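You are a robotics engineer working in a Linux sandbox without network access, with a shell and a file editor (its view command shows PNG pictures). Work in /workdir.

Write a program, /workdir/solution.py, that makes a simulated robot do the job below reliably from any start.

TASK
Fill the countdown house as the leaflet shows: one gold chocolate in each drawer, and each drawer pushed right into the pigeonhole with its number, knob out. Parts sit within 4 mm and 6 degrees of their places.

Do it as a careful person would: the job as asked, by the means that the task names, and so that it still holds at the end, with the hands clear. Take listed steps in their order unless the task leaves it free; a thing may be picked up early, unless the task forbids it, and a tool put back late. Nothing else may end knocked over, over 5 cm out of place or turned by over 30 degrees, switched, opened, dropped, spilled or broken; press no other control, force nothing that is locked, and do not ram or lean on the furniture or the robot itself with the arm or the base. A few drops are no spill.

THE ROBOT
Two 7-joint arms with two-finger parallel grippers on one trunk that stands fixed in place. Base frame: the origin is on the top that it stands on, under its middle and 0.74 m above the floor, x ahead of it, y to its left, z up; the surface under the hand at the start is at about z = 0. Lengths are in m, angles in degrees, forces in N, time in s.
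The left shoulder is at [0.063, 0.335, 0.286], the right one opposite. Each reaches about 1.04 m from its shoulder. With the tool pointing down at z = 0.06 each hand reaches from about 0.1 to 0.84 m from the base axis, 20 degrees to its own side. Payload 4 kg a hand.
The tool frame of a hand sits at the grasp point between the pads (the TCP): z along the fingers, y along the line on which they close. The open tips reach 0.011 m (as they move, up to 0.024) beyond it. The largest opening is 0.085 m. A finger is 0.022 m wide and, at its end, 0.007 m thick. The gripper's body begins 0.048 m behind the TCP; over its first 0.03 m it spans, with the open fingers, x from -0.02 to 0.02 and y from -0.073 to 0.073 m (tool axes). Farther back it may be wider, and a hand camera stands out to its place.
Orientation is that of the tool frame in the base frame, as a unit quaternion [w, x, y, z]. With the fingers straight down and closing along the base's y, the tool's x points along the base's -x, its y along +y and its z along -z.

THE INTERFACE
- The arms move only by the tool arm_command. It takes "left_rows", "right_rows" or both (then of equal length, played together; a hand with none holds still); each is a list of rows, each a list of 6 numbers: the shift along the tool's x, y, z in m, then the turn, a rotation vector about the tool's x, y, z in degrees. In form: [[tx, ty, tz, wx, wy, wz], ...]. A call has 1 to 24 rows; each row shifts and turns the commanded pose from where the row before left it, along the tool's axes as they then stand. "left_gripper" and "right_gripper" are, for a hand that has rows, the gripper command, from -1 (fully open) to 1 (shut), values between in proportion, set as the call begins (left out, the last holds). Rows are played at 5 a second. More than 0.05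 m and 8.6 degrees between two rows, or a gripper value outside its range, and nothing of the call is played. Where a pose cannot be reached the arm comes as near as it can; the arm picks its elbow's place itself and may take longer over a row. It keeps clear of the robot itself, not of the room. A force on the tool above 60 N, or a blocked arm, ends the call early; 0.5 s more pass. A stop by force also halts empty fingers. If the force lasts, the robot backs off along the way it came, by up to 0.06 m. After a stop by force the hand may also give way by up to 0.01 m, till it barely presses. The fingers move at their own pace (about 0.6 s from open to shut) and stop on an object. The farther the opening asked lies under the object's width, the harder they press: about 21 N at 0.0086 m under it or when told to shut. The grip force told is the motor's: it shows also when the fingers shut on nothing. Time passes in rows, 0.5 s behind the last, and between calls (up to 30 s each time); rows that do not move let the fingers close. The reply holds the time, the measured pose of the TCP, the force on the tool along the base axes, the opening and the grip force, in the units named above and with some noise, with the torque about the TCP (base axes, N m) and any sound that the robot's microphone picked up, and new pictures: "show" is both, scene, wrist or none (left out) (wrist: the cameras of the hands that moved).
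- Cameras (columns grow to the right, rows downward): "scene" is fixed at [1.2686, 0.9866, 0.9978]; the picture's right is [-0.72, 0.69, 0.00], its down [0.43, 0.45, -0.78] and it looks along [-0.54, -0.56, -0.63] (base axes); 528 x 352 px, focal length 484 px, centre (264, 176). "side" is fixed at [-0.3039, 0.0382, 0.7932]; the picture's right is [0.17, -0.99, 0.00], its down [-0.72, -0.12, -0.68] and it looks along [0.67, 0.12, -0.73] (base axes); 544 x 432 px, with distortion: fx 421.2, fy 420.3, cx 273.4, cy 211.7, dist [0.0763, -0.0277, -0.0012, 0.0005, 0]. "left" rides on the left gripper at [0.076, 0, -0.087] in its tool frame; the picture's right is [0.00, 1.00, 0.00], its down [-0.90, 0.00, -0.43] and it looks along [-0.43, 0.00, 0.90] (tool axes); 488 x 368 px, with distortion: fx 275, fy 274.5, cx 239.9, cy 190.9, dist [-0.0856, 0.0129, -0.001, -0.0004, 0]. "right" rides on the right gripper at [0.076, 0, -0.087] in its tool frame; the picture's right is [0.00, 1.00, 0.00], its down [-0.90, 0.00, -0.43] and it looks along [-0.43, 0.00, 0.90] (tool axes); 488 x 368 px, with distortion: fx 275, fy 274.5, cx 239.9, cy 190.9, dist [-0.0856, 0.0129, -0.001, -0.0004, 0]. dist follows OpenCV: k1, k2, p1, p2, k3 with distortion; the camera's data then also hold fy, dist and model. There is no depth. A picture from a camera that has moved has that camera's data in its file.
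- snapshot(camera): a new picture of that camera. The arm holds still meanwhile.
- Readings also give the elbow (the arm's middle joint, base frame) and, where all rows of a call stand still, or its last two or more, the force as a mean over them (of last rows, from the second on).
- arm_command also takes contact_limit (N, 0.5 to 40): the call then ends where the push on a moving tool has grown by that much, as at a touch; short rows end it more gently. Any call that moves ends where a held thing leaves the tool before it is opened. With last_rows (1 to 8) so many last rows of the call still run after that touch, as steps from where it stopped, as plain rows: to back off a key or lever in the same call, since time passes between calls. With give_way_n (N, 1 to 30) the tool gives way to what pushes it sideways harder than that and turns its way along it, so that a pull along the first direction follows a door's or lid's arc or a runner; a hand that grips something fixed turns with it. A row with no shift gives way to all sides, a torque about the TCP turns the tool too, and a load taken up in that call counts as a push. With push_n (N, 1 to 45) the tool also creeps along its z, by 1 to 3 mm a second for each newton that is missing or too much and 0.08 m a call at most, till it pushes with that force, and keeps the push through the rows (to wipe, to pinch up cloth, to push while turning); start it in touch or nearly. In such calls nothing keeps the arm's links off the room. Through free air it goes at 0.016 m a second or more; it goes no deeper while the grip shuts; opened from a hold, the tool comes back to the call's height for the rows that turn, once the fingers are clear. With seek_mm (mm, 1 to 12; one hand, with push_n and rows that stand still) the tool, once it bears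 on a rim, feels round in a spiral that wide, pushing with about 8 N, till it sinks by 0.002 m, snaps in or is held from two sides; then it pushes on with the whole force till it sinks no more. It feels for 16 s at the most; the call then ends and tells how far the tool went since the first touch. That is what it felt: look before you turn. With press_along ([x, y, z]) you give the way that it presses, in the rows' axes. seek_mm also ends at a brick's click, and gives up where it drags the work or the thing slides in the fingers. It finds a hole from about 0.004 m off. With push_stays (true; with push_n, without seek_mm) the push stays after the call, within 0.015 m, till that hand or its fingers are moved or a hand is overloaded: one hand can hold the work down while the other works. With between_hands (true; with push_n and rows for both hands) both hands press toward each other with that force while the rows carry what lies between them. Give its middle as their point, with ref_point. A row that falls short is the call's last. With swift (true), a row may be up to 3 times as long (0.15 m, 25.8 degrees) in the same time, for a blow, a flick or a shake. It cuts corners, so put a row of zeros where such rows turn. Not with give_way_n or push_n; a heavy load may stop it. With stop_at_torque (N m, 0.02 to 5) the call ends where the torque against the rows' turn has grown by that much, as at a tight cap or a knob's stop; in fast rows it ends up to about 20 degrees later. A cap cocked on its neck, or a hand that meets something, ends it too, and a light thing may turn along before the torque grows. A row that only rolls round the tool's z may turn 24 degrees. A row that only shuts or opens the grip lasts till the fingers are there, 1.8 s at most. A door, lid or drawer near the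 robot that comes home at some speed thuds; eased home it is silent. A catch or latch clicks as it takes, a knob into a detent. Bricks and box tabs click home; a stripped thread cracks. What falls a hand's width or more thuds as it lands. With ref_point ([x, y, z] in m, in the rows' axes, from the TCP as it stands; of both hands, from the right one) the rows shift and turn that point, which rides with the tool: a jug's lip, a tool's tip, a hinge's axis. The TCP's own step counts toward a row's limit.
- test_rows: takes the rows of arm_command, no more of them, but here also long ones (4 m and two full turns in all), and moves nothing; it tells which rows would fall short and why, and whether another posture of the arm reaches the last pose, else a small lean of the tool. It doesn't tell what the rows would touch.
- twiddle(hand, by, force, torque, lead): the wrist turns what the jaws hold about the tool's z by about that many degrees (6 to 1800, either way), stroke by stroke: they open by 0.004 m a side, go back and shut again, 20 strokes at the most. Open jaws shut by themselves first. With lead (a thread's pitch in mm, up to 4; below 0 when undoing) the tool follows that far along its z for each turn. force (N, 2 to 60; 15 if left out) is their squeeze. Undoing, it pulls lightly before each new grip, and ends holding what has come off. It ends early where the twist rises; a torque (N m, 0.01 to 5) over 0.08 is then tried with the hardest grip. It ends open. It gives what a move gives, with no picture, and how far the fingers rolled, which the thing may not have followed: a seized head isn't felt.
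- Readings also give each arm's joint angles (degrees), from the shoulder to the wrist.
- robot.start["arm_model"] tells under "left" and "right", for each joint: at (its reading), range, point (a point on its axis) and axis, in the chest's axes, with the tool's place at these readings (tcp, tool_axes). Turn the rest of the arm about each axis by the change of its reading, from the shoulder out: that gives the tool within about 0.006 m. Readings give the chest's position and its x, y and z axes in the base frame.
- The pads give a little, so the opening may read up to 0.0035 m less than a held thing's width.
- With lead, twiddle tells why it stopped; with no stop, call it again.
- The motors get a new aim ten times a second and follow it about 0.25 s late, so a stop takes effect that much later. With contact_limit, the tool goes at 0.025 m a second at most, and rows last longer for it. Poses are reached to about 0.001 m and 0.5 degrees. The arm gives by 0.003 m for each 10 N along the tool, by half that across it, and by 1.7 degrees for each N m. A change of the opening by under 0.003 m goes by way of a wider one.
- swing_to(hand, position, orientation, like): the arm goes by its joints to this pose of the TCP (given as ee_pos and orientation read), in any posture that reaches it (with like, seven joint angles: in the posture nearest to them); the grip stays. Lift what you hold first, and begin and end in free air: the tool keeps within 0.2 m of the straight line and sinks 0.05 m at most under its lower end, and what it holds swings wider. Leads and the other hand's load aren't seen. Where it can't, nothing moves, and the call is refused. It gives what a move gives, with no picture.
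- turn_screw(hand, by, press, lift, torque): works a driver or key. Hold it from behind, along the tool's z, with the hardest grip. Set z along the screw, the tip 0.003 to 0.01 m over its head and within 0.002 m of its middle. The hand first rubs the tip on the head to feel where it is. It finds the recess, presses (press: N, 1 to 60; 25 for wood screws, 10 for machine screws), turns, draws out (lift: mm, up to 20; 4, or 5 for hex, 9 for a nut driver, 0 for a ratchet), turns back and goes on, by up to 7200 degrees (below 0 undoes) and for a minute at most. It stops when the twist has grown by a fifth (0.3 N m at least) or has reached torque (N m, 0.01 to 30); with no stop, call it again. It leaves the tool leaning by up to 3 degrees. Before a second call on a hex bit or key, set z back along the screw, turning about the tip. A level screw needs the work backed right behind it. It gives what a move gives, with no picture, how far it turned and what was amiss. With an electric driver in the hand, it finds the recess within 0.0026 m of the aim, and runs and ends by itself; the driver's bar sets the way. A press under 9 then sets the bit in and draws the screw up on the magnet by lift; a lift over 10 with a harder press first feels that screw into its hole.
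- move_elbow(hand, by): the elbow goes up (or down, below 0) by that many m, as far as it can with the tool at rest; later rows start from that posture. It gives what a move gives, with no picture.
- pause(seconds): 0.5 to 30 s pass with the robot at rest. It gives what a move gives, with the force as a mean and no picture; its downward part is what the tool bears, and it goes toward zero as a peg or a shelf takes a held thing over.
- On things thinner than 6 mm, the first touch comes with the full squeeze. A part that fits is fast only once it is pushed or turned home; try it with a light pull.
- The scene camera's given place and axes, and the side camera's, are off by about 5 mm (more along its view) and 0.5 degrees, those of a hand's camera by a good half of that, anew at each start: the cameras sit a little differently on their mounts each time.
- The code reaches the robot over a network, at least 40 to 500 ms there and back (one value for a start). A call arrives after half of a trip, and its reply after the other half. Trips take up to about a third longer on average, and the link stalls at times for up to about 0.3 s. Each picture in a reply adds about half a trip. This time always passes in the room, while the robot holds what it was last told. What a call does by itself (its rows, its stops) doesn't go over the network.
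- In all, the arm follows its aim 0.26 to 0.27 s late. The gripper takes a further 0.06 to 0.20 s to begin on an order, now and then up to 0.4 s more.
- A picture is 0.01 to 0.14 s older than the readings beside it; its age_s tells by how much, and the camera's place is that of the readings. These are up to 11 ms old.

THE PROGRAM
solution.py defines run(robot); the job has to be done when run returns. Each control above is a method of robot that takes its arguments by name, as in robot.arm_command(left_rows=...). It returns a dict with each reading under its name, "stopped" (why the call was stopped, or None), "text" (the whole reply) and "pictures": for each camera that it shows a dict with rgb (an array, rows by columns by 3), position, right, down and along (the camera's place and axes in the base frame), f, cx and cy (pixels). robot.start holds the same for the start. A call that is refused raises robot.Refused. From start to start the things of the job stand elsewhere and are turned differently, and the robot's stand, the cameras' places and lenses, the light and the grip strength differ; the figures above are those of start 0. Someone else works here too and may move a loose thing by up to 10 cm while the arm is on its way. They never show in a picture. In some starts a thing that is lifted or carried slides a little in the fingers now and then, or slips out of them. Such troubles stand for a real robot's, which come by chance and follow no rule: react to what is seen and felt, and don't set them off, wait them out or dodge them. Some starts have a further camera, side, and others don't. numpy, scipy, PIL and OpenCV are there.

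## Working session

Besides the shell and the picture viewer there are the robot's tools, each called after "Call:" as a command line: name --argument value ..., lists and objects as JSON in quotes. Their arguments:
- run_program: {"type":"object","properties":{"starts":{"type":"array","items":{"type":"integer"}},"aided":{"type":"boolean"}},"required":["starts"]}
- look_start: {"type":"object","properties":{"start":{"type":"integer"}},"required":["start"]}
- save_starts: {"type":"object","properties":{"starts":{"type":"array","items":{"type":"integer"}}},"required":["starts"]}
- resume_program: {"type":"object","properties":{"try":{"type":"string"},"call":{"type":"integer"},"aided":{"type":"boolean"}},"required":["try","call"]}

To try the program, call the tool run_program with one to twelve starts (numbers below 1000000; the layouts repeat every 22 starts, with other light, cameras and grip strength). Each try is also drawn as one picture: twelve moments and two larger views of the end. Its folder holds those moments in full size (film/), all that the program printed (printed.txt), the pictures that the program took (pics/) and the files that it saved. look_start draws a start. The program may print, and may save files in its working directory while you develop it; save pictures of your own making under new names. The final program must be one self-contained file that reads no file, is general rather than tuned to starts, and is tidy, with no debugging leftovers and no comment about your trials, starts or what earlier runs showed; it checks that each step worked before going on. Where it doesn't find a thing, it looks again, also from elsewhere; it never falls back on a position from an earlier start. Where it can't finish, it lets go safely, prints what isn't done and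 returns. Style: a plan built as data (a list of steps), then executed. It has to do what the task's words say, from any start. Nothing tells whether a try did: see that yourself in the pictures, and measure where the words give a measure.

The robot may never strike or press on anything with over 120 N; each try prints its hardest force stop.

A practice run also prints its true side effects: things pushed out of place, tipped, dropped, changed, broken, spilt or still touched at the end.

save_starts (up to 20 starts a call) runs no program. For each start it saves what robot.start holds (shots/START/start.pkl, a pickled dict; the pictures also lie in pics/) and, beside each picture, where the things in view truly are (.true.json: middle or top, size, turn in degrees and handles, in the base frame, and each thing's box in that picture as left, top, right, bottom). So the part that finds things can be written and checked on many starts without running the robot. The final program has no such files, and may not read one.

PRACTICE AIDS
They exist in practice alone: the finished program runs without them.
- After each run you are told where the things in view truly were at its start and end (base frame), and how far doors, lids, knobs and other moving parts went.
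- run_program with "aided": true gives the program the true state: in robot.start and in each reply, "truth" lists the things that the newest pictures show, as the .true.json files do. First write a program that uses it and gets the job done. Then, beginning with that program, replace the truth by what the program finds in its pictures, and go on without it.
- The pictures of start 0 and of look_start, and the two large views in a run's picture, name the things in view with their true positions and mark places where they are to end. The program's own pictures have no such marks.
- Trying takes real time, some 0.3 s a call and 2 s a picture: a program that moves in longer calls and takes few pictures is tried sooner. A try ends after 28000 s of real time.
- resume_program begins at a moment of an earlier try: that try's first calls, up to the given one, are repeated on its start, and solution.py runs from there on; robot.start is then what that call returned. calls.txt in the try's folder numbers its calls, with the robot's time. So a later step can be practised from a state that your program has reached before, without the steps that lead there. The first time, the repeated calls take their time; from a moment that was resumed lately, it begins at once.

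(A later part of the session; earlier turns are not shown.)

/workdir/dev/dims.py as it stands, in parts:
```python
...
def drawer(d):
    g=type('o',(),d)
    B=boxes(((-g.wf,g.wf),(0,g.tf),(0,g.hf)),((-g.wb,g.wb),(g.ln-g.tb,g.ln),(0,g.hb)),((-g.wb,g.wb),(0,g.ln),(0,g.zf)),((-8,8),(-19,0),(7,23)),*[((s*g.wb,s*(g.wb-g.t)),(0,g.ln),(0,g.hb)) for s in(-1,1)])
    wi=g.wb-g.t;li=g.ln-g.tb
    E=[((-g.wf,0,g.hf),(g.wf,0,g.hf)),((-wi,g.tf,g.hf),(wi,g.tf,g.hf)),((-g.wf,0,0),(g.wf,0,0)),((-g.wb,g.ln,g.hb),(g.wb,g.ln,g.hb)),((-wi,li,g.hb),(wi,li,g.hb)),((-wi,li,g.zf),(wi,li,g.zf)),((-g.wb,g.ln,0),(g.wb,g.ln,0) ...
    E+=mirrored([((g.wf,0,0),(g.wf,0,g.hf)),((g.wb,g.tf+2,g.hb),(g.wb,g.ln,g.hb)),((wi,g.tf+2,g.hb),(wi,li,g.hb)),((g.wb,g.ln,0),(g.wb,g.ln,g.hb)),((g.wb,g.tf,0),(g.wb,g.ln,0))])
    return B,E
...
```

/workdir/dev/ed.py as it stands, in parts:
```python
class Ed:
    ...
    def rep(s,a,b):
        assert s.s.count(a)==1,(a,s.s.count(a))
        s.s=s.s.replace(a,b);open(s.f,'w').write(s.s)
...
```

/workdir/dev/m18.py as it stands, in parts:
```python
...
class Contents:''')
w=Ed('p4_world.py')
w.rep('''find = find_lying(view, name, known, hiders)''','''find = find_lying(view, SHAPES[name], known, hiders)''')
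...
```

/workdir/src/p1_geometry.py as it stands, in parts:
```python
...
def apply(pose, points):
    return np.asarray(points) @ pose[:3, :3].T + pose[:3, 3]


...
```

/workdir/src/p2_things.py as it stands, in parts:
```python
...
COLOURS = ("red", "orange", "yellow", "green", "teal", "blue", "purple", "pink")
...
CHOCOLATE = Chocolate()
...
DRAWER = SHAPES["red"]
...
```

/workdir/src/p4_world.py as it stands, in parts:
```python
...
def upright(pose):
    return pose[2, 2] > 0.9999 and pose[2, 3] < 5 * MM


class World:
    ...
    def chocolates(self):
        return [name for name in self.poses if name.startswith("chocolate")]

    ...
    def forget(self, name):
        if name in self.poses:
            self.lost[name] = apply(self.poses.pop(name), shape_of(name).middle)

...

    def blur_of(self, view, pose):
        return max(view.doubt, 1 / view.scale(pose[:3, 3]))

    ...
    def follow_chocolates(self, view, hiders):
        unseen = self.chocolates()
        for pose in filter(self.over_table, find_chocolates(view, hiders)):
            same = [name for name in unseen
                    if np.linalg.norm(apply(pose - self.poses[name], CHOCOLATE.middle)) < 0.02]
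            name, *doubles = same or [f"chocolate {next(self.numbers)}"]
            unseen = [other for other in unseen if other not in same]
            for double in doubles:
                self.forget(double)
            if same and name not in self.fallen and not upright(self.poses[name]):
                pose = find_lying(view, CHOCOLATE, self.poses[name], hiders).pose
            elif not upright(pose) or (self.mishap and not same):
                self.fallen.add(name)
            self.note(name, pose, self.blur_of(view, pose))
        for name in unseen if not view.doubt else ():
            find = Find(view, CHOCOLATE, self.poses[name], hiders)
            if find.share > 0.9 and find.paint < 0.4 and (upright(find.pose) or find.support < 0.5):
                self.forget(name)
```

```bash
cd /workdir; cat src/p5_arms.py src/p6_station.py src/p9_run.py
```

```text
# ---------------------------------------------------------------- the arms

SAFE_HEIGHT = 0.34          # of the tool point, for a swing above all things
JOINT_MARGINS = 9, 5        # what is kept clear of the joints' limits, as a rule and at need
LINK_MARGINS = 0.015, 0.007     # and round the arm's links
STRAIGHT = 13               # the bend at which an elbow counts as stretched out
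WRIST = 0.31                # from the wrist's middle to the tool point
MAST = rod((0, 0, 0), (-0.16, 0, 1.0), 0.03) + boxes(((-60, 70), (-75, 75), (0, 130)))


def pointing(azimuth, tilt=0.0):
    """The tool with its camera toward an azimuth and its fingers tilted that way from down."""
    return turn(z=azimuth) @ turn(x=180) @ turn(y=tilt)


def looking(target, azimuth, tilt, distance):
    """The tool pose that has a target in the middle of the picture's part above the fingers."""
    spot = apply(CAMERA, unit(np.array([0, -0.25, 1])) * distance)
    return shift(*target) @ pointing(azimuth, tilt) @ shift(*-spot)


@dataclass
class Leg:
    """A stretch of the tool's way, and what the hand and its load must keep clear of on it."""

    poses: list
    opening: float
    obstacles: Blocks
    margin: float = 2 * MM
    load: Blocks = NOTHING

    def gap(self):
        steps = self.poses[:1] + between(self.poses, 0.015)
        hand = fingers(self.opening) + HAND_BODY.grown(5 * MM)
        return min(hand.at(steps).gap(self.obstacles + TABLE),
                   self.load.at(steps).gap(self.obstacles)) - self.margin


class Arm:
    """The model of an arm, to try out moves before they are made."""

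    def __init__(self, start, side):
        model = start["arm_model"][side]
        chest = shift(*start["chest position"])
        chest[:3, :3] = np.transpose(start["chest axes"])
        self.zero, self.range = np.array(model["at"]), np.array(model["range"], float)
        self.range[3, 0] = STRAIGHT
        self.points = apply(chest, model["point"])
        self.axes = unit(np.array(model["axis"]) @ chest[:3, :3].T)
        self.tool = chest @ shift(*model["tcp"])
        self.tool[:3, :3] = chest[:3, :3] @ Rotation.from_matrix(
            np.transpose(model["tool_axes"])).as_matrix()
        self.twists = np.zeros((7, 4, 4))
        self.twists[:, :3, :3] = np.cross(np.eye(3), self.axes[:, None])
        self.twists[:, :3, 3] = np.cross(self.points, self.axes)
        self.shoulder, elbow, wrist = self.points[[1, 3, 5]]
        upper, fore = unit(elbow - self.shoulder), unit(wrist - elbow)
        self.rods = {2: rod(self.shoulder + 0.095 * upper, elbow + 0.05 * upper, 0.047),
                     4: rod(elbow, wrist + 0.04 * fore, 0.045),
                     5: rod(wrist, apply(self.tool, (0, 0, -0.17)), 0.042)}
        self.column = post(48, 330).at(shift(*self.points[0, :2]))
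        self.span = np.linalg.norm(np.diff(self.points[[1, 3, 5]], axis=0), axis=1)
        self.margin, self.clearance = JOINT_MARGINS[0], LINK_MARGINS[0]
        self.set_park(0)

    def set_park(self, azimuth):
        """Where the hand waits, high above the table, and the posture for that."""
        self.park = on_table(*self.shoulder[:2], azimuth) @ shift(0.34 + abs(azimuth) * 0.002, 0, 0.45)
        self.park = self.park @ pointing(0)
        self.parked = next(self.postures(self.park))

    def frames(self, posture):
        """How each link has moved from where the model shows it."""
        angles = np.radians(posture - self.zero)[:, None, None]
        turns = (np.eye(4) + self.twists * np.sin(angles)
                 + self.twists @ self.twists * (1 - np.cos(angles)))
        return np.array(list(itertools.accumulate(turns, np.matmul)))

    def links(self, postures):
        frames = np.array([self.frames(posture) for posture in postures])
        return sum((link.at(frames[:, joint]) for joint, link in self.rods.items()), NOTHING)

    def body(self, posture):
        hand = (HAND_BODY + fingers(0.085)).at(self.frames(posture)[6] @ self.tool)
        return self.links([posture]) + hand

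    def reach(self, pose, posture, swivel=None):
        """The posture for a pose that is nearest to the given one; `swivel` sets the elbow aside."""
        aside = unit(np.cross(UP, apply(pose, (0, 0, -WRIST)) - self.shoulder))
        for _ in range(40):
            frames = self.frames(posture)
            tool = frames[6] @ self.tool
            axes = (frames[:, :3, :3] @ self.axes[..., None])[..., 0]
            points = (frames[:, :3, :3] @ self.points[..., None])[..., 0] + frames[:, :3, 3]
            twist = cv2.Rodrigues(pose[:3, :3] @ tool[:3, :3].T)[0][:, 0]
            error = np.r_[pose[:3, 3] - tool[:3, 3], 0.3 * twist]
            slopes = np.c_[np.cross(axes, tool[:3, 3] - points), 0.3 * axes].T
            if swivel is not None:
                error = np.r_[error, swivel - (points[3] - self.shoulder) @ aside]
                lever = np.cross(axes, points[3] - points) @ aside
                slopes = np.vstack([slopes, lever * (np.arange(7) < 3)])
            if np.linalg.norm(error) < 0.5 * MM:
                return posture
            change = np.degrees(slopes.T @ np.linalg.solve(
                slopes @ slopes.T + 3e-4 * np.eye(len(error)), error))
            posture = posture + change * min(1, 25 / np.abs(change).max())
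        return None

    def allows(self, posture, margin=None):
        margin = self.margin if margin is None else margin
        return posture is not None and ((self.range[:, 0] + margin < posture).all()
                                        and (posture < self.range[:, 1] - margin).all())

    def postures(self, pose):
        """Postures with the elbow up that reach a pose, the plainest first."""
        wrist = apply(pose, (0, 0, -WRIST)) - self.shoulder
        bend = (wrist @ wrist - self.span @ self.span) / (2 * self.span.prod())
        if not np.cos(np.radians(self.range[3, 1] - self.margin)) < bend < 1:
            return
        azimuth = azimuth_of(wrist) - azimuth_of(np.cross(self.axes[1], UP))
        seed = np.array([wrap(self.zero[0] + azimuth * self.axes[0, 2]), 25, 0, 80, 0, 70, 0])
        for flip in (False, True):
            for swivel in (0, 0.07, -0.07, 0.14, -0.14, 0.21, -0.21):
                posture = self.reach(pose, seed, swivel)
                if posture is not None and flip:
                    other = posture * (1, 1, 1, 1, 1, -1, 1) + (0, 0, 0, 0, 180, 0, 180)
                    posture = self.reach(pose, other, swivel)
                if posture is not None and self.allows(wrap(posture)):
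                    yield wrap(posture)

    def follow(self, poses, posture, obstacles, margin=None):
        """Whether the arm gets through these poses, within its joints' ranges and clear of things."""
        path = [posture]
        for pose in between(poses):
            path.append(self.reach(pose, path[-1]))
            if not self.allows(path[-1], margin) or np.abs(path[-1] - path[-2]).max() > 25:
                return False
        upper = self.rods[2].at([inverse(frames[6] @ self.tool) @ frames[2]
                                 for frames in map(self.frames, path)])
        return self.links(path).gap(obstacles + TABLE) > self.clearance and upper.gap(HAND_BODY) > 0.01

    def aloft(self, pose):
        """The pose set upright, raised above all things and at a distance that suits the arm."""
        top = turn(*unit(np.cross(UP, pose[:3, 2])) * tilt_of(-pose[:3, 2])) @ pose
        outward = (apply(pose, (0, 0, -WRIST)) - self.shoulder) * (1, 1, 0)
        top[:3, 3] = self.shoulder + unit(outward) * np.clip(np.linalg.norm(outward), 0.27, 0.55)
        top[2, 3] = SAFE_HEIGHT
        return top


class Hand:
    """Commands and readings of one hand. `reading` is shared with the other hand."""

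    def __init__(self, robot, reading, side):
        self.robot, self.reading, self.side = robot, reading, side
        self.arm = Arm(robot.start, side)
        self.mount = None           # of its camera, once that is calibrated
        self.carry = None           # what it is carrying
        self.trail = []             # the poses it has gone through with that

    @property
    def pose(self):
        w, x, y, z = self.reading[f"{self.side}_orientation"]
        pose = shift(*self.reading[f"{self.side}_ee_pos"])
        pose[:3, :3] = Rotation.from_quat([x, y, z, w]).as_matrix()
        return pose

    @property
    def posture(self):
        return np.array(self.reading[f"{self.side}_joint angles"], float)

    @property
    def opening(self):
        return self.reading[f"{self.side}_opening"]

    @property
    def squeeze(self):
        return self.reading[f"{self.side}_grip_force"]

    def holds(self, grip):
        return -0.004 < self.opening - grip.width < 0.003 and self.squeeze > 2

    def call(self, control, **arguments):
        try:
            self.reading.update(control(**arguments))
        except self.robot.Refused as refusal:
            raise Setback(f"a move was refused: {refusal}") from None
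        return self.reading.get("stopped")

    def play(self, rows, opening=None, touch=None, press=None):
        """Play rows, and two still ones to let the arm settle."""
        arguments = {f"{self.side}_rows": rows + [[0.0] * 6] * 2, "contact_limit": touch, "push_n": press}
        if opening is not None:
            arguments[f"{self.side}_gripper"] = float(np.clip(1 - opening / 0.0425, -1, 1))
        return self.call(self.robot.arm_command,
                         **{name: value for name, value in arguments.items() if value is not None})

    def grip(self, opening):
        self.play([], opening)

    def glide(self, poses, stride=0.04, **manner):
        """Go through poses on straight lines; tells why the move stopped early, if it did."""
        steps = [self.pose] + between([self.pose] + poses, stride, np.clip(300 * stride, 3, 8))
        rows = [np.r_[(inverse(a) @ b)[:3, 3], turn_between(a, b)].tolist()
                for a, b in zip(steps, steps[1:])]
        for first in range(0, len(rows), 22):
            if stopped := self.play(rows[first:first + 22], **manner):
                self.trail += steps[:np.argmin([apart(step, self.pose)[0] for step in steps])]
                return stopped
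        self.trail += steps
        return None

    def move(self, *poses, **manner):
        self.arrived(poses[-1], self.glide(list(poses), **manner))

    def swing(self, pose, posture):
        """Swing by the joints; the robot may need more than one go to find a way."""
        x, y, z, w = Rotation.from_matrix(pose[:3, :3]).as_quat().tolist()
        for _ in range(3):
            with suppress(self.robot.Refused):
                self.reading.update(self.robot.swing_to(
                    hand=self.side, position=pose[:3, 3].tolist(), orientation=[w, x, y, z],
                    like=posture.tolist()))
                return self.arrived(pose, self.reading["stopped"])
        raise Setback(f"the {self.side} arm finds no way to swing")

    def arrived(self, pose, stopped):
        distance, angle = apart(self.pose, pose)
        if stopped or distance > 10 * MM or angle > 3:
            raise Setback(stopped.split(";")[0] if stopped else f"the {self.side} hand fell short")

    def view(self):
        self.call(self.robot.snapshot, camera=self.side)
        return View(self.reading["pictures"][self.side],
                    np.eye(4) if self.mount is None else self.mount, self.opening)


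# ---------------------------------------------------------------- the robot at its table

class Station:
    """The two hands and what they know: looking around, and getting to places safely."""

    def __init__(self, robot):
        self.robot, self.world = robot, World()
        reading = dict(robot.start)
        self.hands = [Hand(robot, reading, side) for side in HANDS]
        self.busy = None            # the hand that moved last

    def other(self, hand):
        return self.hands[hand is self.hands[0]]

    def backward(self):
        """The way toward the wall that the house and the leaflet turn their backs on."""
        return unit(sum((pose[:3, 1] for name, pose in self.world.poses.items()
                         if name in ("house", "leaflet")), np.zeros(3)))

    def choose_parks(self):
        """Let each hand wait away from the other where the room is open on its side."""
        for hand, limits in zip(self.hands, ((0, 70), (-70, 0))):
            hand.arm.set_park(np.clip(azimuth_of(-self.backward()), *limits))

    def fixtures(self, hand):
        """What a hand must avoid besides the things: the robot itself and the room behind them."""
        idle, back = self.other(hand).arm, self.backward()
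        blocks = MAST + hand.arm.column + idle.column + idle.body(idle.parked).grown(0.015)
        if back.any():
            limit = max(arm.shoulder @ back for arm in (hand.arm, idle)) + 0.16
            frame = shift(*back * limit) @ turn(z=azimuth_of(back))
            blocks += boxes(((0, 500), (-1500, 1500), (0, 1500)), frame=frame)
        return blocks

    def room(self, hand, *spared):
        return self.world.solids(*spared) + self.fixtures(hand)

    def posture_through(self, hand, legs, room):
        """A posture at the first pose of these legs from which the arm gets through all of them."""
        poses = [pose for leg in legs for pose in leg.poses]
        return next((posture for posture in hand.arm.postures(poses[0])
                     if hand.arm.follow(poses, posture, room)), None)

    def hands_for(self, place):
        return sorted(self.hands, key=lambda hand: np.linalg.norm(hand.arm.shoulder - place))

    def robot_blocks(self, *spared):
        return sum((hand.arm.column + (NOTHING if hand in spared else hand.arm.body(hand.posture))
                    for hand in self.hands), MAST)

    def rise(self, hand):
        """Draw a hand out from among the things, by the way with the most room that the arm can go."""
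        room, untried = self.room(hand), list(range(5))
        while hand.pose[2, 3] < SAFE_HEIGHT - 0.02:
            pose = hand.pose
            inward = shift(*unit((hand.arm.shoulder - pose[:3, 3]) * (1, 1, 0)) * 0.04)
            ways = [[pose, clear, hand.arm.aloft(clear)] for clear in (
                pose, pose @ shift(z=-0.04), raised(pose, 0.05), raised(pose, 0.15),
                inward @ raised(pose, 0.06))]

            def merit(index):
                gap = Leg(between(ways[index], 0.015)[1:], hand.opening, room).gap()
                return gap > 0, hand.arm.follow(ways[index], hand.posture, NOTHING, 0), round(gap, 2)

            if not untried:
                raise Setback(f"the {hand.side} hand can't be drawn clear")
            untried.remove(best := max(untried, key=merit))
            hand.glide(ways[best][1:])

    def park(self, hand):
        if apart(hand.pose, hand.arm.park)[0] > 0.01:
            self.rise(hand)
            hand.swing(hand.arm.park, hand.arm.parked)

    def swing(self, hand, pose, posture):
        self.park(self.other(hand))
        self.rise(hand)
        self.busy = hand
        hand.swing(pose, posture)

    def look(self, hand, held=None, load=NOTHING):
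        view = hand.view()
        view.hiders = self.robot_blocks(hand) + load
        self.world.mishap |= hand.carry is not None and not hand.holds(hand.carry.grip)
        self.world.observe(view, view.hiders, held)
        return view

    def visit(self, hand, poses):
        """Take a picture from the first of these poses that the hand can get to."""
        room = self.room(hand)
        for pose in poses:
            top = hand.arm.aloft(pose) if pose[2, 3] < SAFE_HEIGHT else pose
            leg = Leg([top, pose], hand.opening, room, 0.025)
            posture = self.posture_through(hand, [leg], room) if leg.gap() >= 0 else None
            if posture is not None:
                self.swing(hand, top, posture)
                if top is not pose:
                    hand.move(pose)
                return self.look(hand)
        return None

    def look_at(self, target, distance=0.45, aside=0):
        """Look down on a place with the nearer hand."""
        for hand in self.hands_for(target):
            ahead = azimuth_of(target - hand.arm.shoulder) + aside
            view = self.visit(hand, (looking(target, ahead + angle, tilt, distance)
                                     for angle in (0, 40, -40) for tilt in (12, 25, 0, -15, 38)))
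            if view:
                return view
        return None

    def look_about(self, target):
        """Close pictures of a place from up to three sides, past the house and the leaflet."""
        screens, views = self.world.solids(*COLOURS, *self.world.chocolates()), []
        for hand in self.hands_for(target):
            for azimuth in azimuth_of(target - hand.arm.shoulder) + np.array([0, 120, 240]):
                poses = (looking(target, azimuth + angle, tilt, 0.22)
                         for tilt in (38, 22, 5, -15) for angle in (0, 30, -30, 55, -55))
                if view := self.visit(hand, (pose for pose in poses
                                             if not screens.hide(target, (pose @ CAMERA)[:3, 3])[0])):
                    views.append(view)
            if len(views) > 1:
                break
        return views

    def sightings(self, hand, target, distance, azimuths):
        """Look at a place from several sides; which things each picture shows, and where."""
        world, seen = self.world, []
        for azimuth in azimuths:
            known = dict(world.poses)
            view = self.visit(hand, (looking(target, azimuth + angle, tilt, distance)
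                                     for angle in (0, 25, -25, 45) for tilt in (15, 30, 0, -15)))
            for name, pose in {**known, **world.poses}.items() if view else ():
                hiders = view.hiders + world.solids(name)
                if name in COLOURS + ("house",) and Find(view, SHAPES[name], pose, hiders).share > 0.5:
                    find = find_unplaced(view, SHAPES[name], find_again(view, name, pose, hiders).pose, hiders)
                    if find.holds(0.65, 0.5):
                        seen.append((view, name, find.pose, hiders))
        return seen

    def calibrate(self, hand):
        """Find where a hand's camera sits, from pictures of the same things from all round and close by."""
        house, shoulder = self.world.poses["house"], hand.arm.shoulder
        target = apply(house, (0, -0.1, 0.05))
        outward = (target - shoulder) * (1, 1, 0)
        target = target - unit(outward) * max(np.linalg.norm(outward) - 0.46, 0)
        seen = self.sightings(hand, target, 0.36, yaw_of(house) + np.array([90, 0, 270, 180]))
        if len({id(view) for view, *_ in seen}) < 2:
            raise Setback(f"too little was seen to calibrate the {hand.side} camera")
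        hand.mount = calibrate(seen)
        drawers = [apply(pose, DRAWER.middle) for name, pose in self.world.poses.items() if name in COLOURS]
        if drawers:
            target = min(drawers, key=lambda middle: np.linalg.norm(middle - shoulder))
            azimuths = azimuth_of(target - shoulder) + np.array([0, 120])
            hand.mount = calibrate(seen + self.sightings(hand, target, 0.2, azimuths))


# ---------------------------------------------------------------- the plan

@dataclass(frozen=True)
class Step:
    aim: str
    act: Callable
    done: Callable
    tries: int = 8
    vital: bool = True      # whether the later steps for its subject depend on it
    subject: tuple = ()


DRAWER_STEPS = [
    Step("find the {} drawer and have it upright", Job.find_drawer, Job.has_drawer, tries=16),
    Step("find an upright chocolate for the {} drawer", Job.find_chocolate, Job.has_chocolate,
         tries=20),
    Step("have the {} drawer at hand", Job.bring, Job.is_handy, tries=24),
    Step("put a chocolate into the {} drawer", Job.fill, Job.is_filled, tries=12),
    Step("have no tipped chocolate in the {} drawer", Job.take_out, Job.is_untipped, vital=False),
    Step("have the chocolate upright in the middle of the {} drawer", Job.centre, Job.is_centred,
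         tries=12, vital=False),
    Step("slide the {} drawer into its pigeonhole", Job.slide_in, Job.is_housed),
    Step("push the {} drawer right in", Job.push_home, Job.is_flush),
]
PLAN = [Step("find the things and calibrate the cameras", Job.survey, Job.is_surveyed)]
PLAN += [replace(step, aim=step.aim.format(colour), subject=(colour,))
         for colour in COLOURS for step in DRAWER_STEPS]
PLAN += [Step("look the house over", Job.inspect, Job.is_inspected, tries=2, vital=False)]


def run(robot):
    """Work at the first step that isn't done and has tries left; drawers at an impasse come last."""
    job, tries, impasses = Job(robot), Counter(), Counter()

    def open_steps():
        return [step for step in PLAN if not step.done(job, *step.subject)]

    def next_step():
        blocked, stuck = set(), {step.subject for (step, _), count in impasses.items() if count >= 2}
        for step in sorted(open_steps(), key=lambda step: (step is PLAN[-1], step.subject in stuck)):
            if (tries[step] < step.tries and impasses[step, job.carries] < 2
                    and not blocked & {(), step.subject}):
                return step
            if step.vital:
                blocked.add(step.subject)
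        return None

    for step in iter(next_step, None):
        tries[step] += 1
        job.attempt = None
        try:
            _log('STEP', step.aim)
            step.act(job, *step.subject)
        except Setback as setback:
            print(f"Setback in the step to {step.aim}: {setback}")
            _log('SETBACK', setback)
            impasses[step, job.carries] += isinstance(setback, Impasse)
            with suppress(Setback):
                job.recover()
    for hand in job.hands:
        with suppress(Setback):
            job.park(hand)
    for step in open_steps():
        print(f"Not done: {step.aim}")
```

```bash
cd /workdir; cat src/p7_plans.py
```

```text
# ---------------------------------------------------------------- carrying things

@dataclass
class Grip:
    """A hold on a thing: the tool's pose in the thing's frame, and the opening there."""

    tool: np.ndarray
    width: float
    play: float             # how much wider the fingers come
    squeeze: float          # how much narrower they are told to shut
    slack: float            # how much wider they draw back
    cost: float = 0.0

    @classmethod
    def at(cls, tips, attitude, width, *rest):
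        return cls(shift(*tips) @ attitude @ shift(z=-fingertip(width)), width, *rest)

    def approach(self, pose):
        """The tool's poses on its way to a thing: to look, close by, and round it."""
        grasp = pose @ self.tool
        hover = grasp @ shift(z=-0.062)
        return [raised(hover, max(0, 0.092 - hover[2, 3])), grasp @ shift(z=-0.028), grasp]


@dataclass
class Carry:
    """How a hand takes a thing to a goal. `ending` leads from a pose for a look to that goal."""

    hand: Hand
    name: str
    grip: Grip
    ending: list
    height: float = 0.0
    aside: tuple = (0, 0, 0)        # how it is drawn away from what it stands against
    detour: tuple = (0, 0, 0)
    posture: np.ndarray = None
    start: np.ndarray = None

    def way(self, start):
        lifted, lead = shift(*self.aside) @ raised(start, self.height), self.ending[0]
        over = raised(lead, self.height - shape_of(self.name).lowest(lead))
        return [lifted, shift(*self.detour) @ blend(lifted, over, 0.5), over, lead]

    @property
    def kind(self):
        return self.name, self.hand.side, tuple(self.grip.tool.round(1).flat)


# Heights of a carry, and detours away from the house's front.
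CARRY_WAYS = [(0.02, 0), (0.02, 0.06), (0.02, -0.05), (0.02, 0.12), (0.036, 0), (0.036, 0.07),
              (0.056, 0), (0.056, 0.08), (0.056, -0.06), (0.056, 0.16), (0.1, 0), (0.1, 0.16),
              (0.16, 0), (0.28, 0)]
# Holds on the knob for sliding a drawer in: the camera's side, the hand's tilt, its roll round the
# knob, and how many millimetres the drawer still stands out where the hand would meet the house.
SLIDES = [(90, tilt, roll, out) for roll in (0, 12, -12, 20, -20)
          for tilt, out in ((55, 0), (47, 0), (41, 12), (35, 20))]
STRAINED_SLIDES = [(270, -25, 0, 10), (270, -20, 0, 20), (270, -17, 0, 26)]
TIPPING = 22                # millimetres out of its pigeonhole from which a drawer may droop
# How far the hand leans, away from its camera and toward it, when it sets a tipped thing down.
RIGHTING_TILTS = [(-25, 55), (-15, 40), (0, 15)]
TOPPLING = 40               # the tilt from which a thing surely falls back upright
FILL_TILTS = (0, 14, -14, 26, -26)
PATIENCE = 200              # seconds of computing for one plan
PROBE = 12 * MM             # the opening that tells by touch whether a chocolate is upright
PROUD = 2.1 * MM            # how much higher the fingers then stop on a tipped one
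RELEASE = 13.5 * MM         # how high above a drawer's floor the fingertips let a chocolate go


def at_knob(azimuth, tilt, roll, reach, sink):
    """Fingertips whose foremost edge is so far before the drawer and lowest edge so far under the knob's axis."""
    slant, axis = np.radians(abs(tilt)), shift(z=15 * MM) @ turn(y=roll)
    tips = np.array([0, -reach - 11 * np.cos(slant), 11 * np.sin(slant) - sink]) * MM
    return apply(axis, tips), turn(y=roll) @ pointing(azimuth, tilt)


def knob_grip(azimuth, tilt, roll):
    tips, attitude = at_knob(azimuth, tilt, roll, 1, 10 - abs(roll) / 6)
    return Grip.at(tips, attitude, KNOB_WIDTH, (20 - abs(roll) / 2) * MM, 0.014, 0.008)


def knob_push(azimuth, tilt, roll):
    """Shut fingers with their leading edge on the end of the knob."""
    tips, attitude = at_knob(azimuth, tilt, roll, 18, 4 + 19 * np.sin(np.radians(abs(tilt))))
    return Grip.at(tips, attitude, 0.0, 0.0, 0.0, 0.0)


def drawer_grips():
    """Holds from above: across the drawer, along it, or on one of its walls."""
    holds = [((0, y, 20), 90, DRAWER_WIDTH, abs(y - 28) / 10) for y in (28, 18, 39)]
    holds += [((0, 28.5, 26), 0, DRAWER_LENGTH, 1.5), ((0, 55.5, 25), 0, 0.003, 5)]
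    holds += [((x, 28.5, 25), 90, 0.003, 4) for x in (-23.5, 23.5)]
    for (tips, azimuth, width, cost), flip, tilt in itertools.product(
            holds, (0, 180), (0, 18, -18, 33, -33)):
        yield Grip.at(np.multiply(tips, MM), pointing(azimuth + flip, tilt), width, 0.011, 0.009,
                      0.008, cost + abs(tilt) / 15)


def chocolate_grip(attitude, tips=(0, 0, 7 * MM)):
    """A light hold: a firm one would crack the chocolate."""
    return Grip.at(tips, attitude, 0.0227, 0.017, 0.0032, 0.0)


def dome_grip(offset, side, tilt, widest):
    """Fingertips astride a chocolate that lies so far from its place, in the frame of that place."""
    room = INSIDE - 14 * MM - np.abs(offset[:2])
    axis = room.argmax()
    width = np.clip(2 * room[axis], 0, widest)
    limits = INSIDE - 12 * MM
    limits[axis] -= 2 * MM + width / 2
    tips = np.r_[np.clip(offset[:2], -limits, limits), CHOCOLATE.height_at(width)]
    return Grip.at(tips, pointing(side + 90 * (axis == 0), tilt), width, 0, 0, 0)


def righting_grips(name):
    """Holds from all round on a tipped thing, each with the hand's azimuth and tilt that go with it."""
    every_way = range(-165, 181, 15)
    if name not in COLOURS:
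        for azimuth, tilt, past in itertools.product((90, 270), every_way, (3 * MM, MM)):
            attitude = pointing(azimuth, tilt)
            yield chocolate_grip(attitude, UP * 7 * MM + attitude[:3, 2] * past), azimuth, tilt
        return
    holds = [(shift(*DRAWER.middle), 90, every_way, DRAWER_WIDTH),
             (shift(*DRAWER.middle), 0, every_way, DRAWER_LENGTH)]
    holds += [(nudge((0, 37, 18.5, 0, side, 0)), 90, range(-30, 61, 15), DRAWER_HEIGHT) for side in (90, -90)]
    for frame, azimuth, tilts, width in holds:
        for flip, tilt in itertools.product((0, 180), tilts):
            tool = frame @ pointing(azimuth + flip, tilt) @ shift(z=-fingertip(width))
            grips = [Grip(tool @ shift(z=-short * MM), width, 0.013, 0.009, 0.013, short / 10)
                     for short in (2, 8, 13)]
            for grip in [grip for grip in grips
                         if fingers(width + 0.006).at(grip.tool).gap(DRAWER.blocks) > 0.002][:2]:
                yield grip, azimuth + flip, tilt


def descent(goal, grip, high):
    """The way down to a goal, from a pose where the camera sees it past the fingers."""
    back = -unit((goal @ grip.tool)[:3, 0] * (1, 1, 0)) * 0.055
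    return [shift(*back) @ raised(goal, high), raised(goal, high), goal]


class Planner(Station):
    """Chooses hands, holds and ways, by trying them out on the models."""

    def __init__(self, robot):
        super().__init__(robot)
        self.strained, self.failures, self.deadline = False, Counter(), np.inf

    def planned(self, plan, trouble):
        """What `plan` gives with the plain holds and ample joint margins, or else with any."""
        for self.strained, *margins in zip((False, True), JOINT_MARGINS, LINK_MARGINS):
            self.deadline = time.process_time() + PATIENCE / 2
            for hand in self.hands:
                hand.arm.margin, hand.arm.clearance = margins
            with suppress(TimeoutError):
                if (result := plan()) is not None:
                    return result
        raise Impasse(trouble)

    @staticmethod
    def serves(hand, pose, grip, room):
        """Whether a hand can hold a thing at this pose at all."""
        return (Leg([pose @ grip.tool], grip.width, room, 0.5 * MM).gap() >= 0
                and next(hand.arm.postures(pose @ grip.tool), None) is not None)

    def rehearse(self, carry, start=None):
        """The carry with a way and a posture that do for all of it, or None."""
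        if time.process_time() > self.deadline:
            raise TimeoutError
        hand, grip, blocks = carry.hand, carry.grip, shape_of(carry.name).blocks
        start = self.world.poses[carry.name] if start is None else start
        room, load = self.room(hand, carry.name), blocks.at(inverse(grip.tool))
        if not all(self.serves(hand, pose, grip, room) for pose in (start, carry.ending[-1])):
            return None
        approach, retreat = grip.approach(start), grip.approach(carry.ending[-1])[::-1]
        taking = [Leg([hand.arm.aloft(approach[0]), approach[0]], grip.width + grip.play, room, 0.008),
                  Leg(approach, grip.width + grip.play, room)]
        leaving = [Leg([pose @ grip.tool for pose in carry.ending], grip.width, room, 0),
                   Leg(retreat + [hand.arm.aloft(retreat[-1])], grip.width + grip.slack, room, 0)]
        if any(leg.gap() < 0 for leg in taking[::-1] + leaving):
            return None
        house, lying = self.world.poses["house"], blocks.at(start)
        against = lying.gap(SHAPES["house"].blocks.at(house)) < 0.008
        aside = against * 0.02 * unit((start - house)[:3, 3] * (1, 1, 0))
        for height, detour in CARRY_WAYS:
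            carry = replace(carry, height=height, aside=aside, detour=-detour * house[:3, 1])
            beyond = shift(*-0.12 * house[:3, 1]) @ carry.way(start)[1]
            if detour > 0 and not self.strained and not self.world.over_table(beyond):
                continue
            way = [pose @ grip.tool for pose in carry.way(start)]
            moving = [Leg([approach[-1], way[0]], grip.width, room, min(lying.gap(room), 0.5 * MM) - MM, load),
                      Leg(way, grip.width, room + TABLE, 0.007, load)]
            if all(leg.gap() >= 0 for leg in moving):
                carry.posture = self.posture_through(hand, taking + moving + leaving, room)
                return None if carry.posture is None else carry
        return None

    def first(self, carries, start=None):
        """The first of these carries that works near the table and hasn't kept failing, or else any."""
        others = []
        for carry in filter(None, (self.rehearse(carry, start) for carry in carries)):
            if carry.height <= 0.1 and self.failures[carry.kind] < 2:
                return carry
            others.append(carry)
        return min(others, key=lambda carry: self.failures[carry.kind], default=None)

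    def busy_first(self):
        return sorted(self.hands, key=lambda hand: hand is not self.busy)

    def slides(self, colour):
        hole = self.world.hole(colour)
        return [Carry(hand, colour, knob_grip(azimuth, tilt, roll),
                      [in_hole(hole, 68, 3.5), in_hole(hole, out, 1.5)])
                for azimuth, tilt, roll, out in SLIDES + self.strained * STRAINED_SLIDES
                for hand in self.hands_for(hole[:3, 3])]

    def first_touch(self, choices, spared):
        """The first (hand, hold, way) that works, with a posture if the hand has to swing there."""
        for hand, grip, way in choices:
            room = self.room(hand, spared)
            if (apart(hand.pose, way[0])[0] < 0.1
                    and Leg([hand.pose] + way, grip.width, room, -MM).gap() >= 0
                    and hand.arm.follow([hand.pose] + way, hand.posture, room)):
                return hand, grip, way, None
            leg = Leg([hand.arm.aloft(way[0])] + way, grip.width, room, -MM)
            if leg.gap() >= 0 and (posture := self.posture_through(hand, [leg], room)) is not None:
                return hand, grip, way, posture
        return None

    def plan_push(self, colour):
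        hole, out = self.world.hole(colour), self.world.housed[colour]
        places = [in_hole(hole, out + 25, 25), in_hole(hole, out + 10, -5 * (out > TIPPING)), hole]
        grips = [knob_push(*hold) for *hold, _ in SLIDES + STRAINED_SLIDES]
        return self.first_touch(
            ((hand, grip, [place @ grip.tool for place in places]) for hand in self.busy_first()
             for grip in sorted(grips, key=lambda grip: apart(hole @ grip.tool, hand.pose)[1])), colour)

    def plan_centring(self, colour):
        """Fingertips on the dome of a chocolate in its drawer, as far apart as the walls allow."""
        place, offset = self.world.poses[colour] @ CHOCOLATE_PLACE, self.world.off_centre(colour)
        widest, choices = PROBE if self.world.suspect(colour) else 0.018, []
        for tilt, hand in itertools.product(FILL_TILTS, self.busy_first()):
            grips = [dome_grip(offset, side, tilt, widest) for side in (0, 180)]
            choices += [(hand, grip, [pose @ grip.tool for pose in descent(place, grip, 0.042)])
                        for grip in sorted(grips, key=lambda grip: apart(place @ grip.tool, hand.pose)[1])]
        return self.first_touch(choices, colour)

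    def plan_emptying(self, colour):
        """A way for the fingers into the middle of a drawer, out again, and down to a bare place."""
        place, choices = self.world.poses[colour] @ CHOCOLATE_PLACE, []
        for tilt, spot, hand, side in itertools.product(
                FILL_TILTS[:3], self.bare_places("chocolate", place[:3, 3]), self.busy_first(), (0, 180)):
            grip = replace(chocolate_grip(pointing(side, tilt), UP * 11 * MM), squeeze=0.0047)
            goal = shift(*spot - place[:3, 3]) @ place
            way = descent(place, grip, 0.05) + [raised(place, 0.05), raised(goal, 0.053), goal]
            choices.append((hand, grip, [pose @ grip.tool for pose in way]))
        return self.first_touch(choices, colour)

    def plan_fill(self, colour, drawer):
        world, ways = self.world, []
        place, walls = shift(*(drawer @ CHOCOLATE_PLACE)[:3, 3]), DRAWER.blocks.at(drawer)
        with world.supposing(colour, drawer):
            for hand, tilt, side in itertools.product(self.hands, FILL_TILTS, (0, 180)):
                grip = chocolate_grip(pointing(yaw_of(drawer) + side, tilt))
                goal = next(goal for goal in (raised(place, RELEASE + up * MM) for up in range(-7, 40))
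                            if fingers(grip.width).at(goal @ grip.tool).gap(walls) > 0.8 * MM)
                ending = descent(goal, grip, 0.054 - goal[2, 3])
                if self.serves(hand, ending[-1], grip, self.room(hand)):
                    ways.append((hand, tilt, yaw_of(drawer) + side, ending))

            def cost(choice):
                name, spin, (hand, tilt, _, _) = choice
                return (abs(tilt) / 4 + abs(spin) / 40 + 8 * apart(world.poses[name], drawer)[0]
                        + 2 * (hand is not self.busy))

            choices = itertools.product(world.good_chocolates(), (0, 40, -40, 80, -80, 120, -120), ways)
            return self.first(Carry(hand, name, chocolate_grip(pointing(azimuth - spin, tilt)),
                                    [pose @ turn(z=spin) for pose in ending])
                              for name, spin, (hand, tilt, azimuth, ending) in sorted(choices, key=cost))

    def effort(self, colour, pose, slides):
        """How far and high things must be carried to fill a drawer that stands so and slide it in."""
        world, slide = self.world, self.first(slides, pose)
        if slide:
            effort = apart(pose, world.hole(colour))[0] + 3 * slide.height
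        else:
            effort = 1.5 if self.strained and not world.centred(colour) else np.inf
        if effort == np.inf or world.centred(colour):
            return effort
        if colour in world.filled:
            with world.supposing(colour, pose):
                return effort + (self.plan_centring(colour) is None)
        fill = self.plan_fill(colour, pose)
        return effort + 3 * fill.height if fill else np.inf

    def spots(self, name):
        """Bare places in front of the house, the handiest for a drawer first."""
        house, hole = self.world.poses["house"], pigeonhole(name) if name in COLOURS else np.eye(4)
        spots = itertools.product(np.arange(-0.3, 0.31, 0.03), np.arange(-0.17, -0.38, -0.02),
                                  (0, 35, -35, 70, -70))
        others = self.world.solids(name)
        for spot in sorted(spots, key=lambda spot: np.hypot(spot[0] - hole[0, 3], spot[1] + 0.2)
                           + abs(spot[2]) * MM):
            pose = house @ on_table(*spot)
            if (self.world.is_bare(grid(range(-35, 36, 10), range(-35, 76, 10), (0,), pose))
                    and DRAWER.blocks.at(pose).gap(others) > 0.025):
                yield pose

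    def bare_places(self, name, near):
        """A few bare places, well apart, the nearest to a point first."""
        places = []
        for place in sorted((apply(spot, DRAWER.middle) * (1, 1, 0) for spot in self.spots(name)),
                            key=lambda place: np.linalg.norm(place - near)):
            if len(places) < 5 and all(np.linalg.norm(place - other) > 0.08 for other in places):
                places.append(place)
        return places

    def plan_staging(self, colour, fetched):
        """A carry that takes a drawer to where the rest takes less effort; False if it may stay."""
        start = self.world.poses[colour]
        slides = [carry for carry in self.slides(colour) if all(
            self.serves(carry.hand, pose, carry.grip, self.room(carry.hand, colour))
            for pose in carry.ending)]
        effort = self.effort(colour, start, slides)
        if effort < (0.9 if fetched else 0.42):
            return False
        hole = self.world.hole(colour)
        goals = (pose for pose in itertools.islice(self.spots(colour), 200)
                 if apart(pose, hole)[0] < effort - 0.27 and self.effort(colour, pose, slides) < effort - 0.15)
        goal = None
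        if effort < np.inf:
            self.deadline = min(self.deadline, time.process_time() + PATIENCE / 5)
        with suppress(TimeoutError):
            for goal in itertools.islice(goals, 4):
                if carry := self.plan_fetch(colour, goal):
                    return carry
        if effort < np.inf:
            return False
        if goal is not None:
            return self.plan_hop(colour, goal)
        return self.plan_freeing(self.hindrances(colour)) if self.strained else None

    def hindrances(self, colour):
        """The chocolates that may be what keeps a drawer from being filled or slid in."""
        world = self.world
        places = world.poses[colour], in_hole(world.hole(colour), 60)
        return [name for name in world.chocolates() if colour not in world.filled
                or any(apart(world.poses[name], place)[0] < 0.13 for place in places)]

    def plan_freeing(self, names):
        """A carry that takes a chocolate, as it lies, out of a tight corner to a bare place."""
        places = [pose[:3, 3] for pose in itertools.islice(self.spots("chocolate"), 0, 120, 30)]

        def carries():
            for tilt, place, spin, name, azimuth, hand in itertools.product(
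                    (0, 20, -20, 36, -36), places, (0, 70, -70), names, range(0, 360, 30), self.hands):
                start = self.world.poses[name]
                if np.linalg.norm(place - start[:3, 3]) > 0.05:
                    lying = CHOCOLATE.resting(inverse(levelled(start, CHOCOLATE.middle)) @ start)
                    goal = shift(*place) @ turn(z=spin) @ lying
                    grip = chocolate_grip(pointing(azimuth, tilt), UP * (7 + abs(tilt) / 12) * MM)
                    yield Carry(hand, name, replace(grip, tool=inverse(lying) @ grip.tool),
                                [raised(goal, 0.02), goal])

        return self.first(carries())

    def plan_hop(self, colour, goal):
        """A carry that takes a drawer part of the way to a goal, for a new hold there."""
        start = self.world.poses[colour]
        nearer = [pose for pose in self.spots(colour) if apart(pose, goal)[0] < apart(start, goal)[0] - 0.1]
        nearer.sort(key=lambda pose: np.dot(apart(pose, start), (1, 0.002)))
        return next(filter(None, (self.plan_fetch(colour, pose) for pose in nearer[:24:3])), None)

    def plan_fetch(self, colour, goal):
        start, others = self.world.poses[colour], self.world.solids(colour)

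        def cost(grip):
            gap = Leg(grip.approach(start)[1:], grip.width + grip.play, others).gap()
            return grip.cost + max(0, 0.005 - gap) / MM

        def ending(grip):
            low = descent(goal, grip, 0.02)
            return low if DRAWER.blocks.at(low).gap(others) > 0.01 else descent(goal, grip, 0.056)

        return self.first(Carry(hand, colour, grip, ending(grip))
                          for grip in sorted(drawer_grips(), key=cost)
                          for hand in self.hands_for(start[:3, 3]))

    def plan_righting(self, name):
        """A carry that sets a tipped thing upright, or nearly so, or else where it has more room."""
        shape, start, others = shape_of(name), self.world.poses[name], self.world.solids(name)
        middle, choices = apply(start, shape.middle), []
        places, rooms = self.bare_places(name, middle), {hand: self.room(hand, name) for hand in self.hands}
        for (grip, azimuth, tilt), hand in itertools.product(righting_grips(name), self.hands):
            grasp = start @ grip.tool
            if tilt_of(-grasp[:3, 2]) > 60 or not self.serves(hand, start, grip, rooms[hand]):
                continue
            gap = Leg(grip.approach(start), grip.width + grip.play, rooms[hand]).gap()
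            for lean in {np.clip(tilt, *limits) for limits in RIGHTING_TILTS} if gap >= 0 else ():
                rest = shape.resting(pointing(azimuth, lean) @ inverse(grip.tool))
                rest = raised(rest, max(0, 2 * MM - fingers(grip.width).at(rest @ grip.tool).corners()[..., 2].min()))
                left = tilt_of(rest[:3, 2])
                cost = (grip.cost + max(0, 0.004 - gap) / MM + left / 20 + 5 * (left > TOPPLING)
                        + (abs(lean) + tilt_of(-grasp[:3, 2])) / 40)
                choices += [(cost + np.dot(apart(grasp, goal @ grip.tool), (6, 0.012)), hand, grip, goal)
                            for place in places for goal in all_round(place, shape.middle, 45, rest)]
        carry = self.first(Carry(hand, name, grip, [raised(goal, 0.02), goal])
                           for _, hand, grip, goal in sorted(choices, key=lambda choice: choice[0])
                           if shape.blocks.at(goal).gap(others) > 0.012)
        return carry if carry or name in COLOURS else self.plan_freeing([name])
```

```bash
cd /workdir/dev; cat > m23.py <<'E'
from ed import Ed
e=Ed('p4_world.py')
e.rep('''    def blur_of(self, view, pose):''','''    def in_drawer(self, name):
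        """Whether a chocolate that was taken for a loose one lies in a drawer."""
        middle = apply(self.poses[name], CHOCOLATE.middle)
        return any(np.linalg.norm((apply(pose, DRAWER.middle) - middle)[:2]) < 0.028
                   for other, pose in self.poses.items() if other in COLOURS and upright(pose))

    def blur_of(self, view, pose):''')
e.rep('''            if find.share > 0.9 and find.paint < 0.4 and (upright(find.pose) or find.support < 0.5):
                self.forget(name)
''','''            if find.share > 0.9 and find.paint < 0.4 and (upright(find.pose) or find.support < 0.5):
                self.forget(name)
        for name in filter(self.in_drawer, self.chocolates()):
            self.forget(name)
''')
E
PYTHONPATH=. python m23.py; cd ..; cat dev/debug.py; cat dev/fin.py; ls runs | tail -12; python dev/fin.py 029
```

```text
# ---- development logging
import pickle as _pk, time as _tm
np.set_printoptions(suppress=True, linewidth=200, precision=1)
_N = [0]
def _six(a, b):
    return np.r_[(inverse(a) @ b)[:3, 3] * 1000, turn_between(a, b)]
def _log(*a):
    with open('log.txt', 'a') as f: print(*a, file=f)
def _plain(w):
    d = {k: dict(v) if isinstance(v, dict) else v for k, v in w.__dict__.items() if k != 'numbers'}
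    d['filled'] = {k: dict(v.__dict__) for k, v in d['filled'].items()}
    return d
_oldview = Hand.view
def _view(self):
    r = self.robot.snapshot(camera=self.side); self.reading.update(r); p = r["pictures"][self.side]
    d = dict(p); d.update(cam=self.side, mount=self.mount, opening=self.opening, tool=self.pose, truth=r.get('truth'),
                          world=_plain(_W[0]) if _W else None,
                          last={k: v for k, v in self.reading.items() if k not in ('pictures', 'arm_model', 'text')})
    _pk.dump(d, open(f'p{_N[0]:03d}.pkl', 'wb')); _log('  view', _N[0], self.side); _N[0] += 1
    _T[:] = r.get('truth') or []
    return View(p, np.eye(4) if self.mount is None else self.mount, self.opening)
Hand.view = _view
_W = []; _T = []; _C = [0]
_oldinit = World.__init__
def _init(self):
    _oldinit(self); _W[:] = [self]
World.__init__ = _init
_oldcall = Hand.call
def _call(self, control, **a):
    try:
        return _oldcall(self, control, **a)
    finally:
        r = self.reading
        _log(f"    {r['time_s']:.1f}s cpu {_tm.process_time():.0f}", self.side, 'swing' if 'like' in a else len(a[self.side + '_rows']), self.pose[:3, 3] * 1000, self.posture.round(),
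             (self.posture - a['like']).round() if 'like' in a else '', 'open %.1f %.0fN' % (self.opening * 1000, r[self.side + '_grip_force']), r[self.side + '_force'], (r['stopped'] or '')[:90], [l for l in r.get('text', '').split('\n') if 'sound' in l or 'heard' in l] or '')
Hand.call = _call
_oldglide = Hand.glide
def _glide(self, poses, *a, **k):
    r = _oldglide(self, poses, *a, **k)
    with open('log.txt', 'a') as f: print('          err', _six(poses[-1], self.pose), k.get('touch', ''), file=f)
    return r
Hand.glide = _glide
def _true_offset(colour):
    d = [t for t in _T if t['name'].startswith(colour) and 'drawer' in t['name']]
    if not d: return None
    T = on_table(*d[0]['centre'][:2], d[0]['yaw']) @ shift(y=-.0195, z=d[0]['centre'][2] - 0.021)
    o = [(apply(inverse(T), t['centre']) * 1000 - (0, 28.5, 0), t['tilt']) for t in _T if 'choc' in t['name']]
    return [x for x in o if np.abs(x[0][:2]).max() < 20]
"""usage: fin.py run...  : steps, setbacks and the time of each try"""
import sys,re,glob
for pat in sys.argv[1:]:
    for d in sorted(glob.glob(f'/workdir/runs/{pat}*')):
        ls=open(d+'/log.txt').read().split('\n'); t=0; out=[]; v=0
        for i,l in enumerate(ls):
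            m=re.match(r'\s+([\d.]+)s cpu',l)
            if m: t=float(m.group(1))
            m=re.match(r'\s+view (\d+)',l)
            if m: v=int(m.group(1))
            if l.startswith('STEP'):
                c=[c for c in 'red orange yellow green teal blue purple pink'.split() if ' '+c+' ' in l]
                k=[k for w,k in (('upright chocolate','CHOC'),('no tipped','OUT'),('have it upright','FIND'),('at hand','b'),('put a','F'),('middle','C'),('slide','S'),('push','P'),('calibrate','SURVEY'),('over','INSPECT')) if w in l][0]
                c=c[0] if c else ''
                if not out or c!=last: out.append(f'\n  {c}@{t:.0f}s/v{v}:')
                last=c; out.append(k)
            if l.startswith('SETBACK') and 'forced' not in l: out.append(f'[L{i+1} v{v} {l[8:70]}]')
            if l.startswith('DROP'): out.append('DROP(%s %s)'%(l.split()[1][:4],l.split()[-1][:-3]))
            if l.startswith('righting'): w=l.split();out.append('R(%.0f>%.0f)'%(float(w[-4]),float(w[-3])))
            if l.startswith('pinch '): w=l.split();out.append('p(%.1f/%.0f %s)'%(float(w[1]),float(w[2]),re.findall(r', (\d+)\)',l)))
            if l.startswith('examined'): out.append('E(L%d %s %s true %s)'%(i+1,l.split()[2],(re.findall(r'float64\(([\d.e-]+)\)',l) or ['None'])[0][:4],re.findall(r', (\d+)\)\]',l)))
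        print(d[14:],' '.join(out))
027_start105
027_start109
028_start102
028_start103
028_start105
028_start109
029_start198
029_start201
029_start206
029_start209
029_start211
029_start214
029_start198 
  @0s/v0: SURVEY 
  red@194s/v12: b b F S [L125 v19 stopped in row 11 (left hand): the held thing left the tool] FIND E(L148 3 8.53 true ['0']) b C p(1.2/12 ['0']) C p(1.0/14 ['0']) S 
  orange@437s/v32: b b F C p(0.9/12 ['0']) S P 
  yellow@572s/v46: b F C p(0.6/12 ['0']) S P 
  green@675s/v57: b b F C p(0.9/12 ['0']) S P 
  teal@807s/v71: b F C p(1.3/12 ['0']) S 
  blue@920s/v81: b b F C p(1.1/12 ['0']) S P 
  purple@1048s/v95: b b F C p(1.1/12 []) S 
  pink@1170s/v108: b b [L927 v112 stopped in row 17 (left hand): the held thing left the tool] b F C p(1.3/12 ['0']) S 
  @1335s/v124: INSPECT
029_start201 
  @0s/v0: SURVEY 
  red@186s/v12: b F S P 
  orange@299s/v25: b b F C p(-0.3/18 ['0']) C p(-0.1/18 ['0']) C p(-0.5/18 ['0']) S [L303 v40 the chocolate has slid in the orange drawer] b [L320 v43 the orange drawer's contents aren't as they were] FIND E(L334 2 8.53 true ['0']) b b C p(1.5/18 ['0']) S P 
  yellow@638s/v58: b F S P 
  green@716s/v68: b b F S 
  teal@837s/v78: b F [L625 v80 the teal drawer isn't as it was] b b F S 
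  blue@966s/v92: b b F C p(-0.3/18 ['0']) S 
  purple@1110s/v105: b b F S 
  pink@1221s/v116: CHOC E(L946 3 0.0 true ['0']) b b F S [L997 v125 the pink drawer can't be taken to its pigeonhole] b [L1002 v126 the pink drawer can't be fetched] b [L1005 v127 the pink drawer can't be fetched] 
  @1359s/v128: INSPECT
029_start206 
  @0s/v0: SURVEY 
  red@192s/v12: b b F S P 
  orange@350s/v24: b b F S 
  yellow@464s/v34: b b F S 
  green@590s/v44: b b F S 
  teal@704s/v54: b F C p(11.2/18 ['0']) C p(8.4/18 ['0']) S 
  blue@817s/v65: b b F S 
  purple@945s/v75: b b F S 
  pink@1067s/v85: CHOC E(L717 1 0.0 true ['0']) b b F S 
  @1228s/v98: INSPECT
029_start209 
  @0s/v0: SURVEY 
  red@165s/v11: b b F C p(3.0/18 ['0']) S P 
  orange@324s/v29: b b F C p(0.9/18 ['0']) S P 
  yellow@460s/v43: b b F [L361 v47 the grip on chocolate 5 failed] b F S 
  green@605s/v57: b b F C p(1.0/18 ['0']) S P 
  teal@766s/v72: b b F S P 
  blue@908s/v87: b b F S P 
  purple@1020s/v100: b b F S P 
  pink@1153s/v114: b b F S P 
  @1287s/v126: INSPECT
029_start211 
  @0s/v0: SURVEY 
  red@189s/v12: b [L67 v13 the red drawer's contents aren't as they were] b b F S P 
  orange@373s/v30: b b F S P 
  yellow@510s/v42: b F S 
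  green@636s/v49: b b F S P 
  teal@780s/v61: b b F S P 
  blue@928s/v73: b b F S P 
  purple@1098s/v85: b b F S [L804 v98 the purple drawer catches in its pigeonhole] b S P 
  pink@1286s/v106: b b F C p(0.6/18 []) S P 
  @1443s/v122: INSPECT
029_start214 
  @0s/v0: SURVEY 
  red@204s/v12: b b F S 
  orange@338s/v23: b b F C S [L221 v32 the chocolate has slid in the orange drawer] b C C p(0.8/10 ['0']) C p(0.6/15 ['0']) C p(0.1/17 ['0']) S [L306 v42 stopped in row 12 (left hand): the held thing left the tool] FIND E(L324 2 1.47 true ['0']) b b C p(0.6/12 ['0']) S 
  yellow@707s/v55: b F C p(0.6/12 ['0']) S 
  green@820s/v64: b b [L518 v68 stopped in row 18 (left hand): the held thing left the tool] FIND E(L541 3 0.0 true ['0']) b F C p(0.8/12 ['0']) S P 
  teal@1103s/v84: b b F C p(0.8/12 ['0']) S 
  blue@1263s/v96: b b F C p(1.1/12 ['0']) S 
  purple@1395s/v108: b b F C p(0.7/12 []) S 
  pink@1533s/v120: b b b F C p(0.6/12 ['0']) S P 
  @1730s/v137: INSPECT
```

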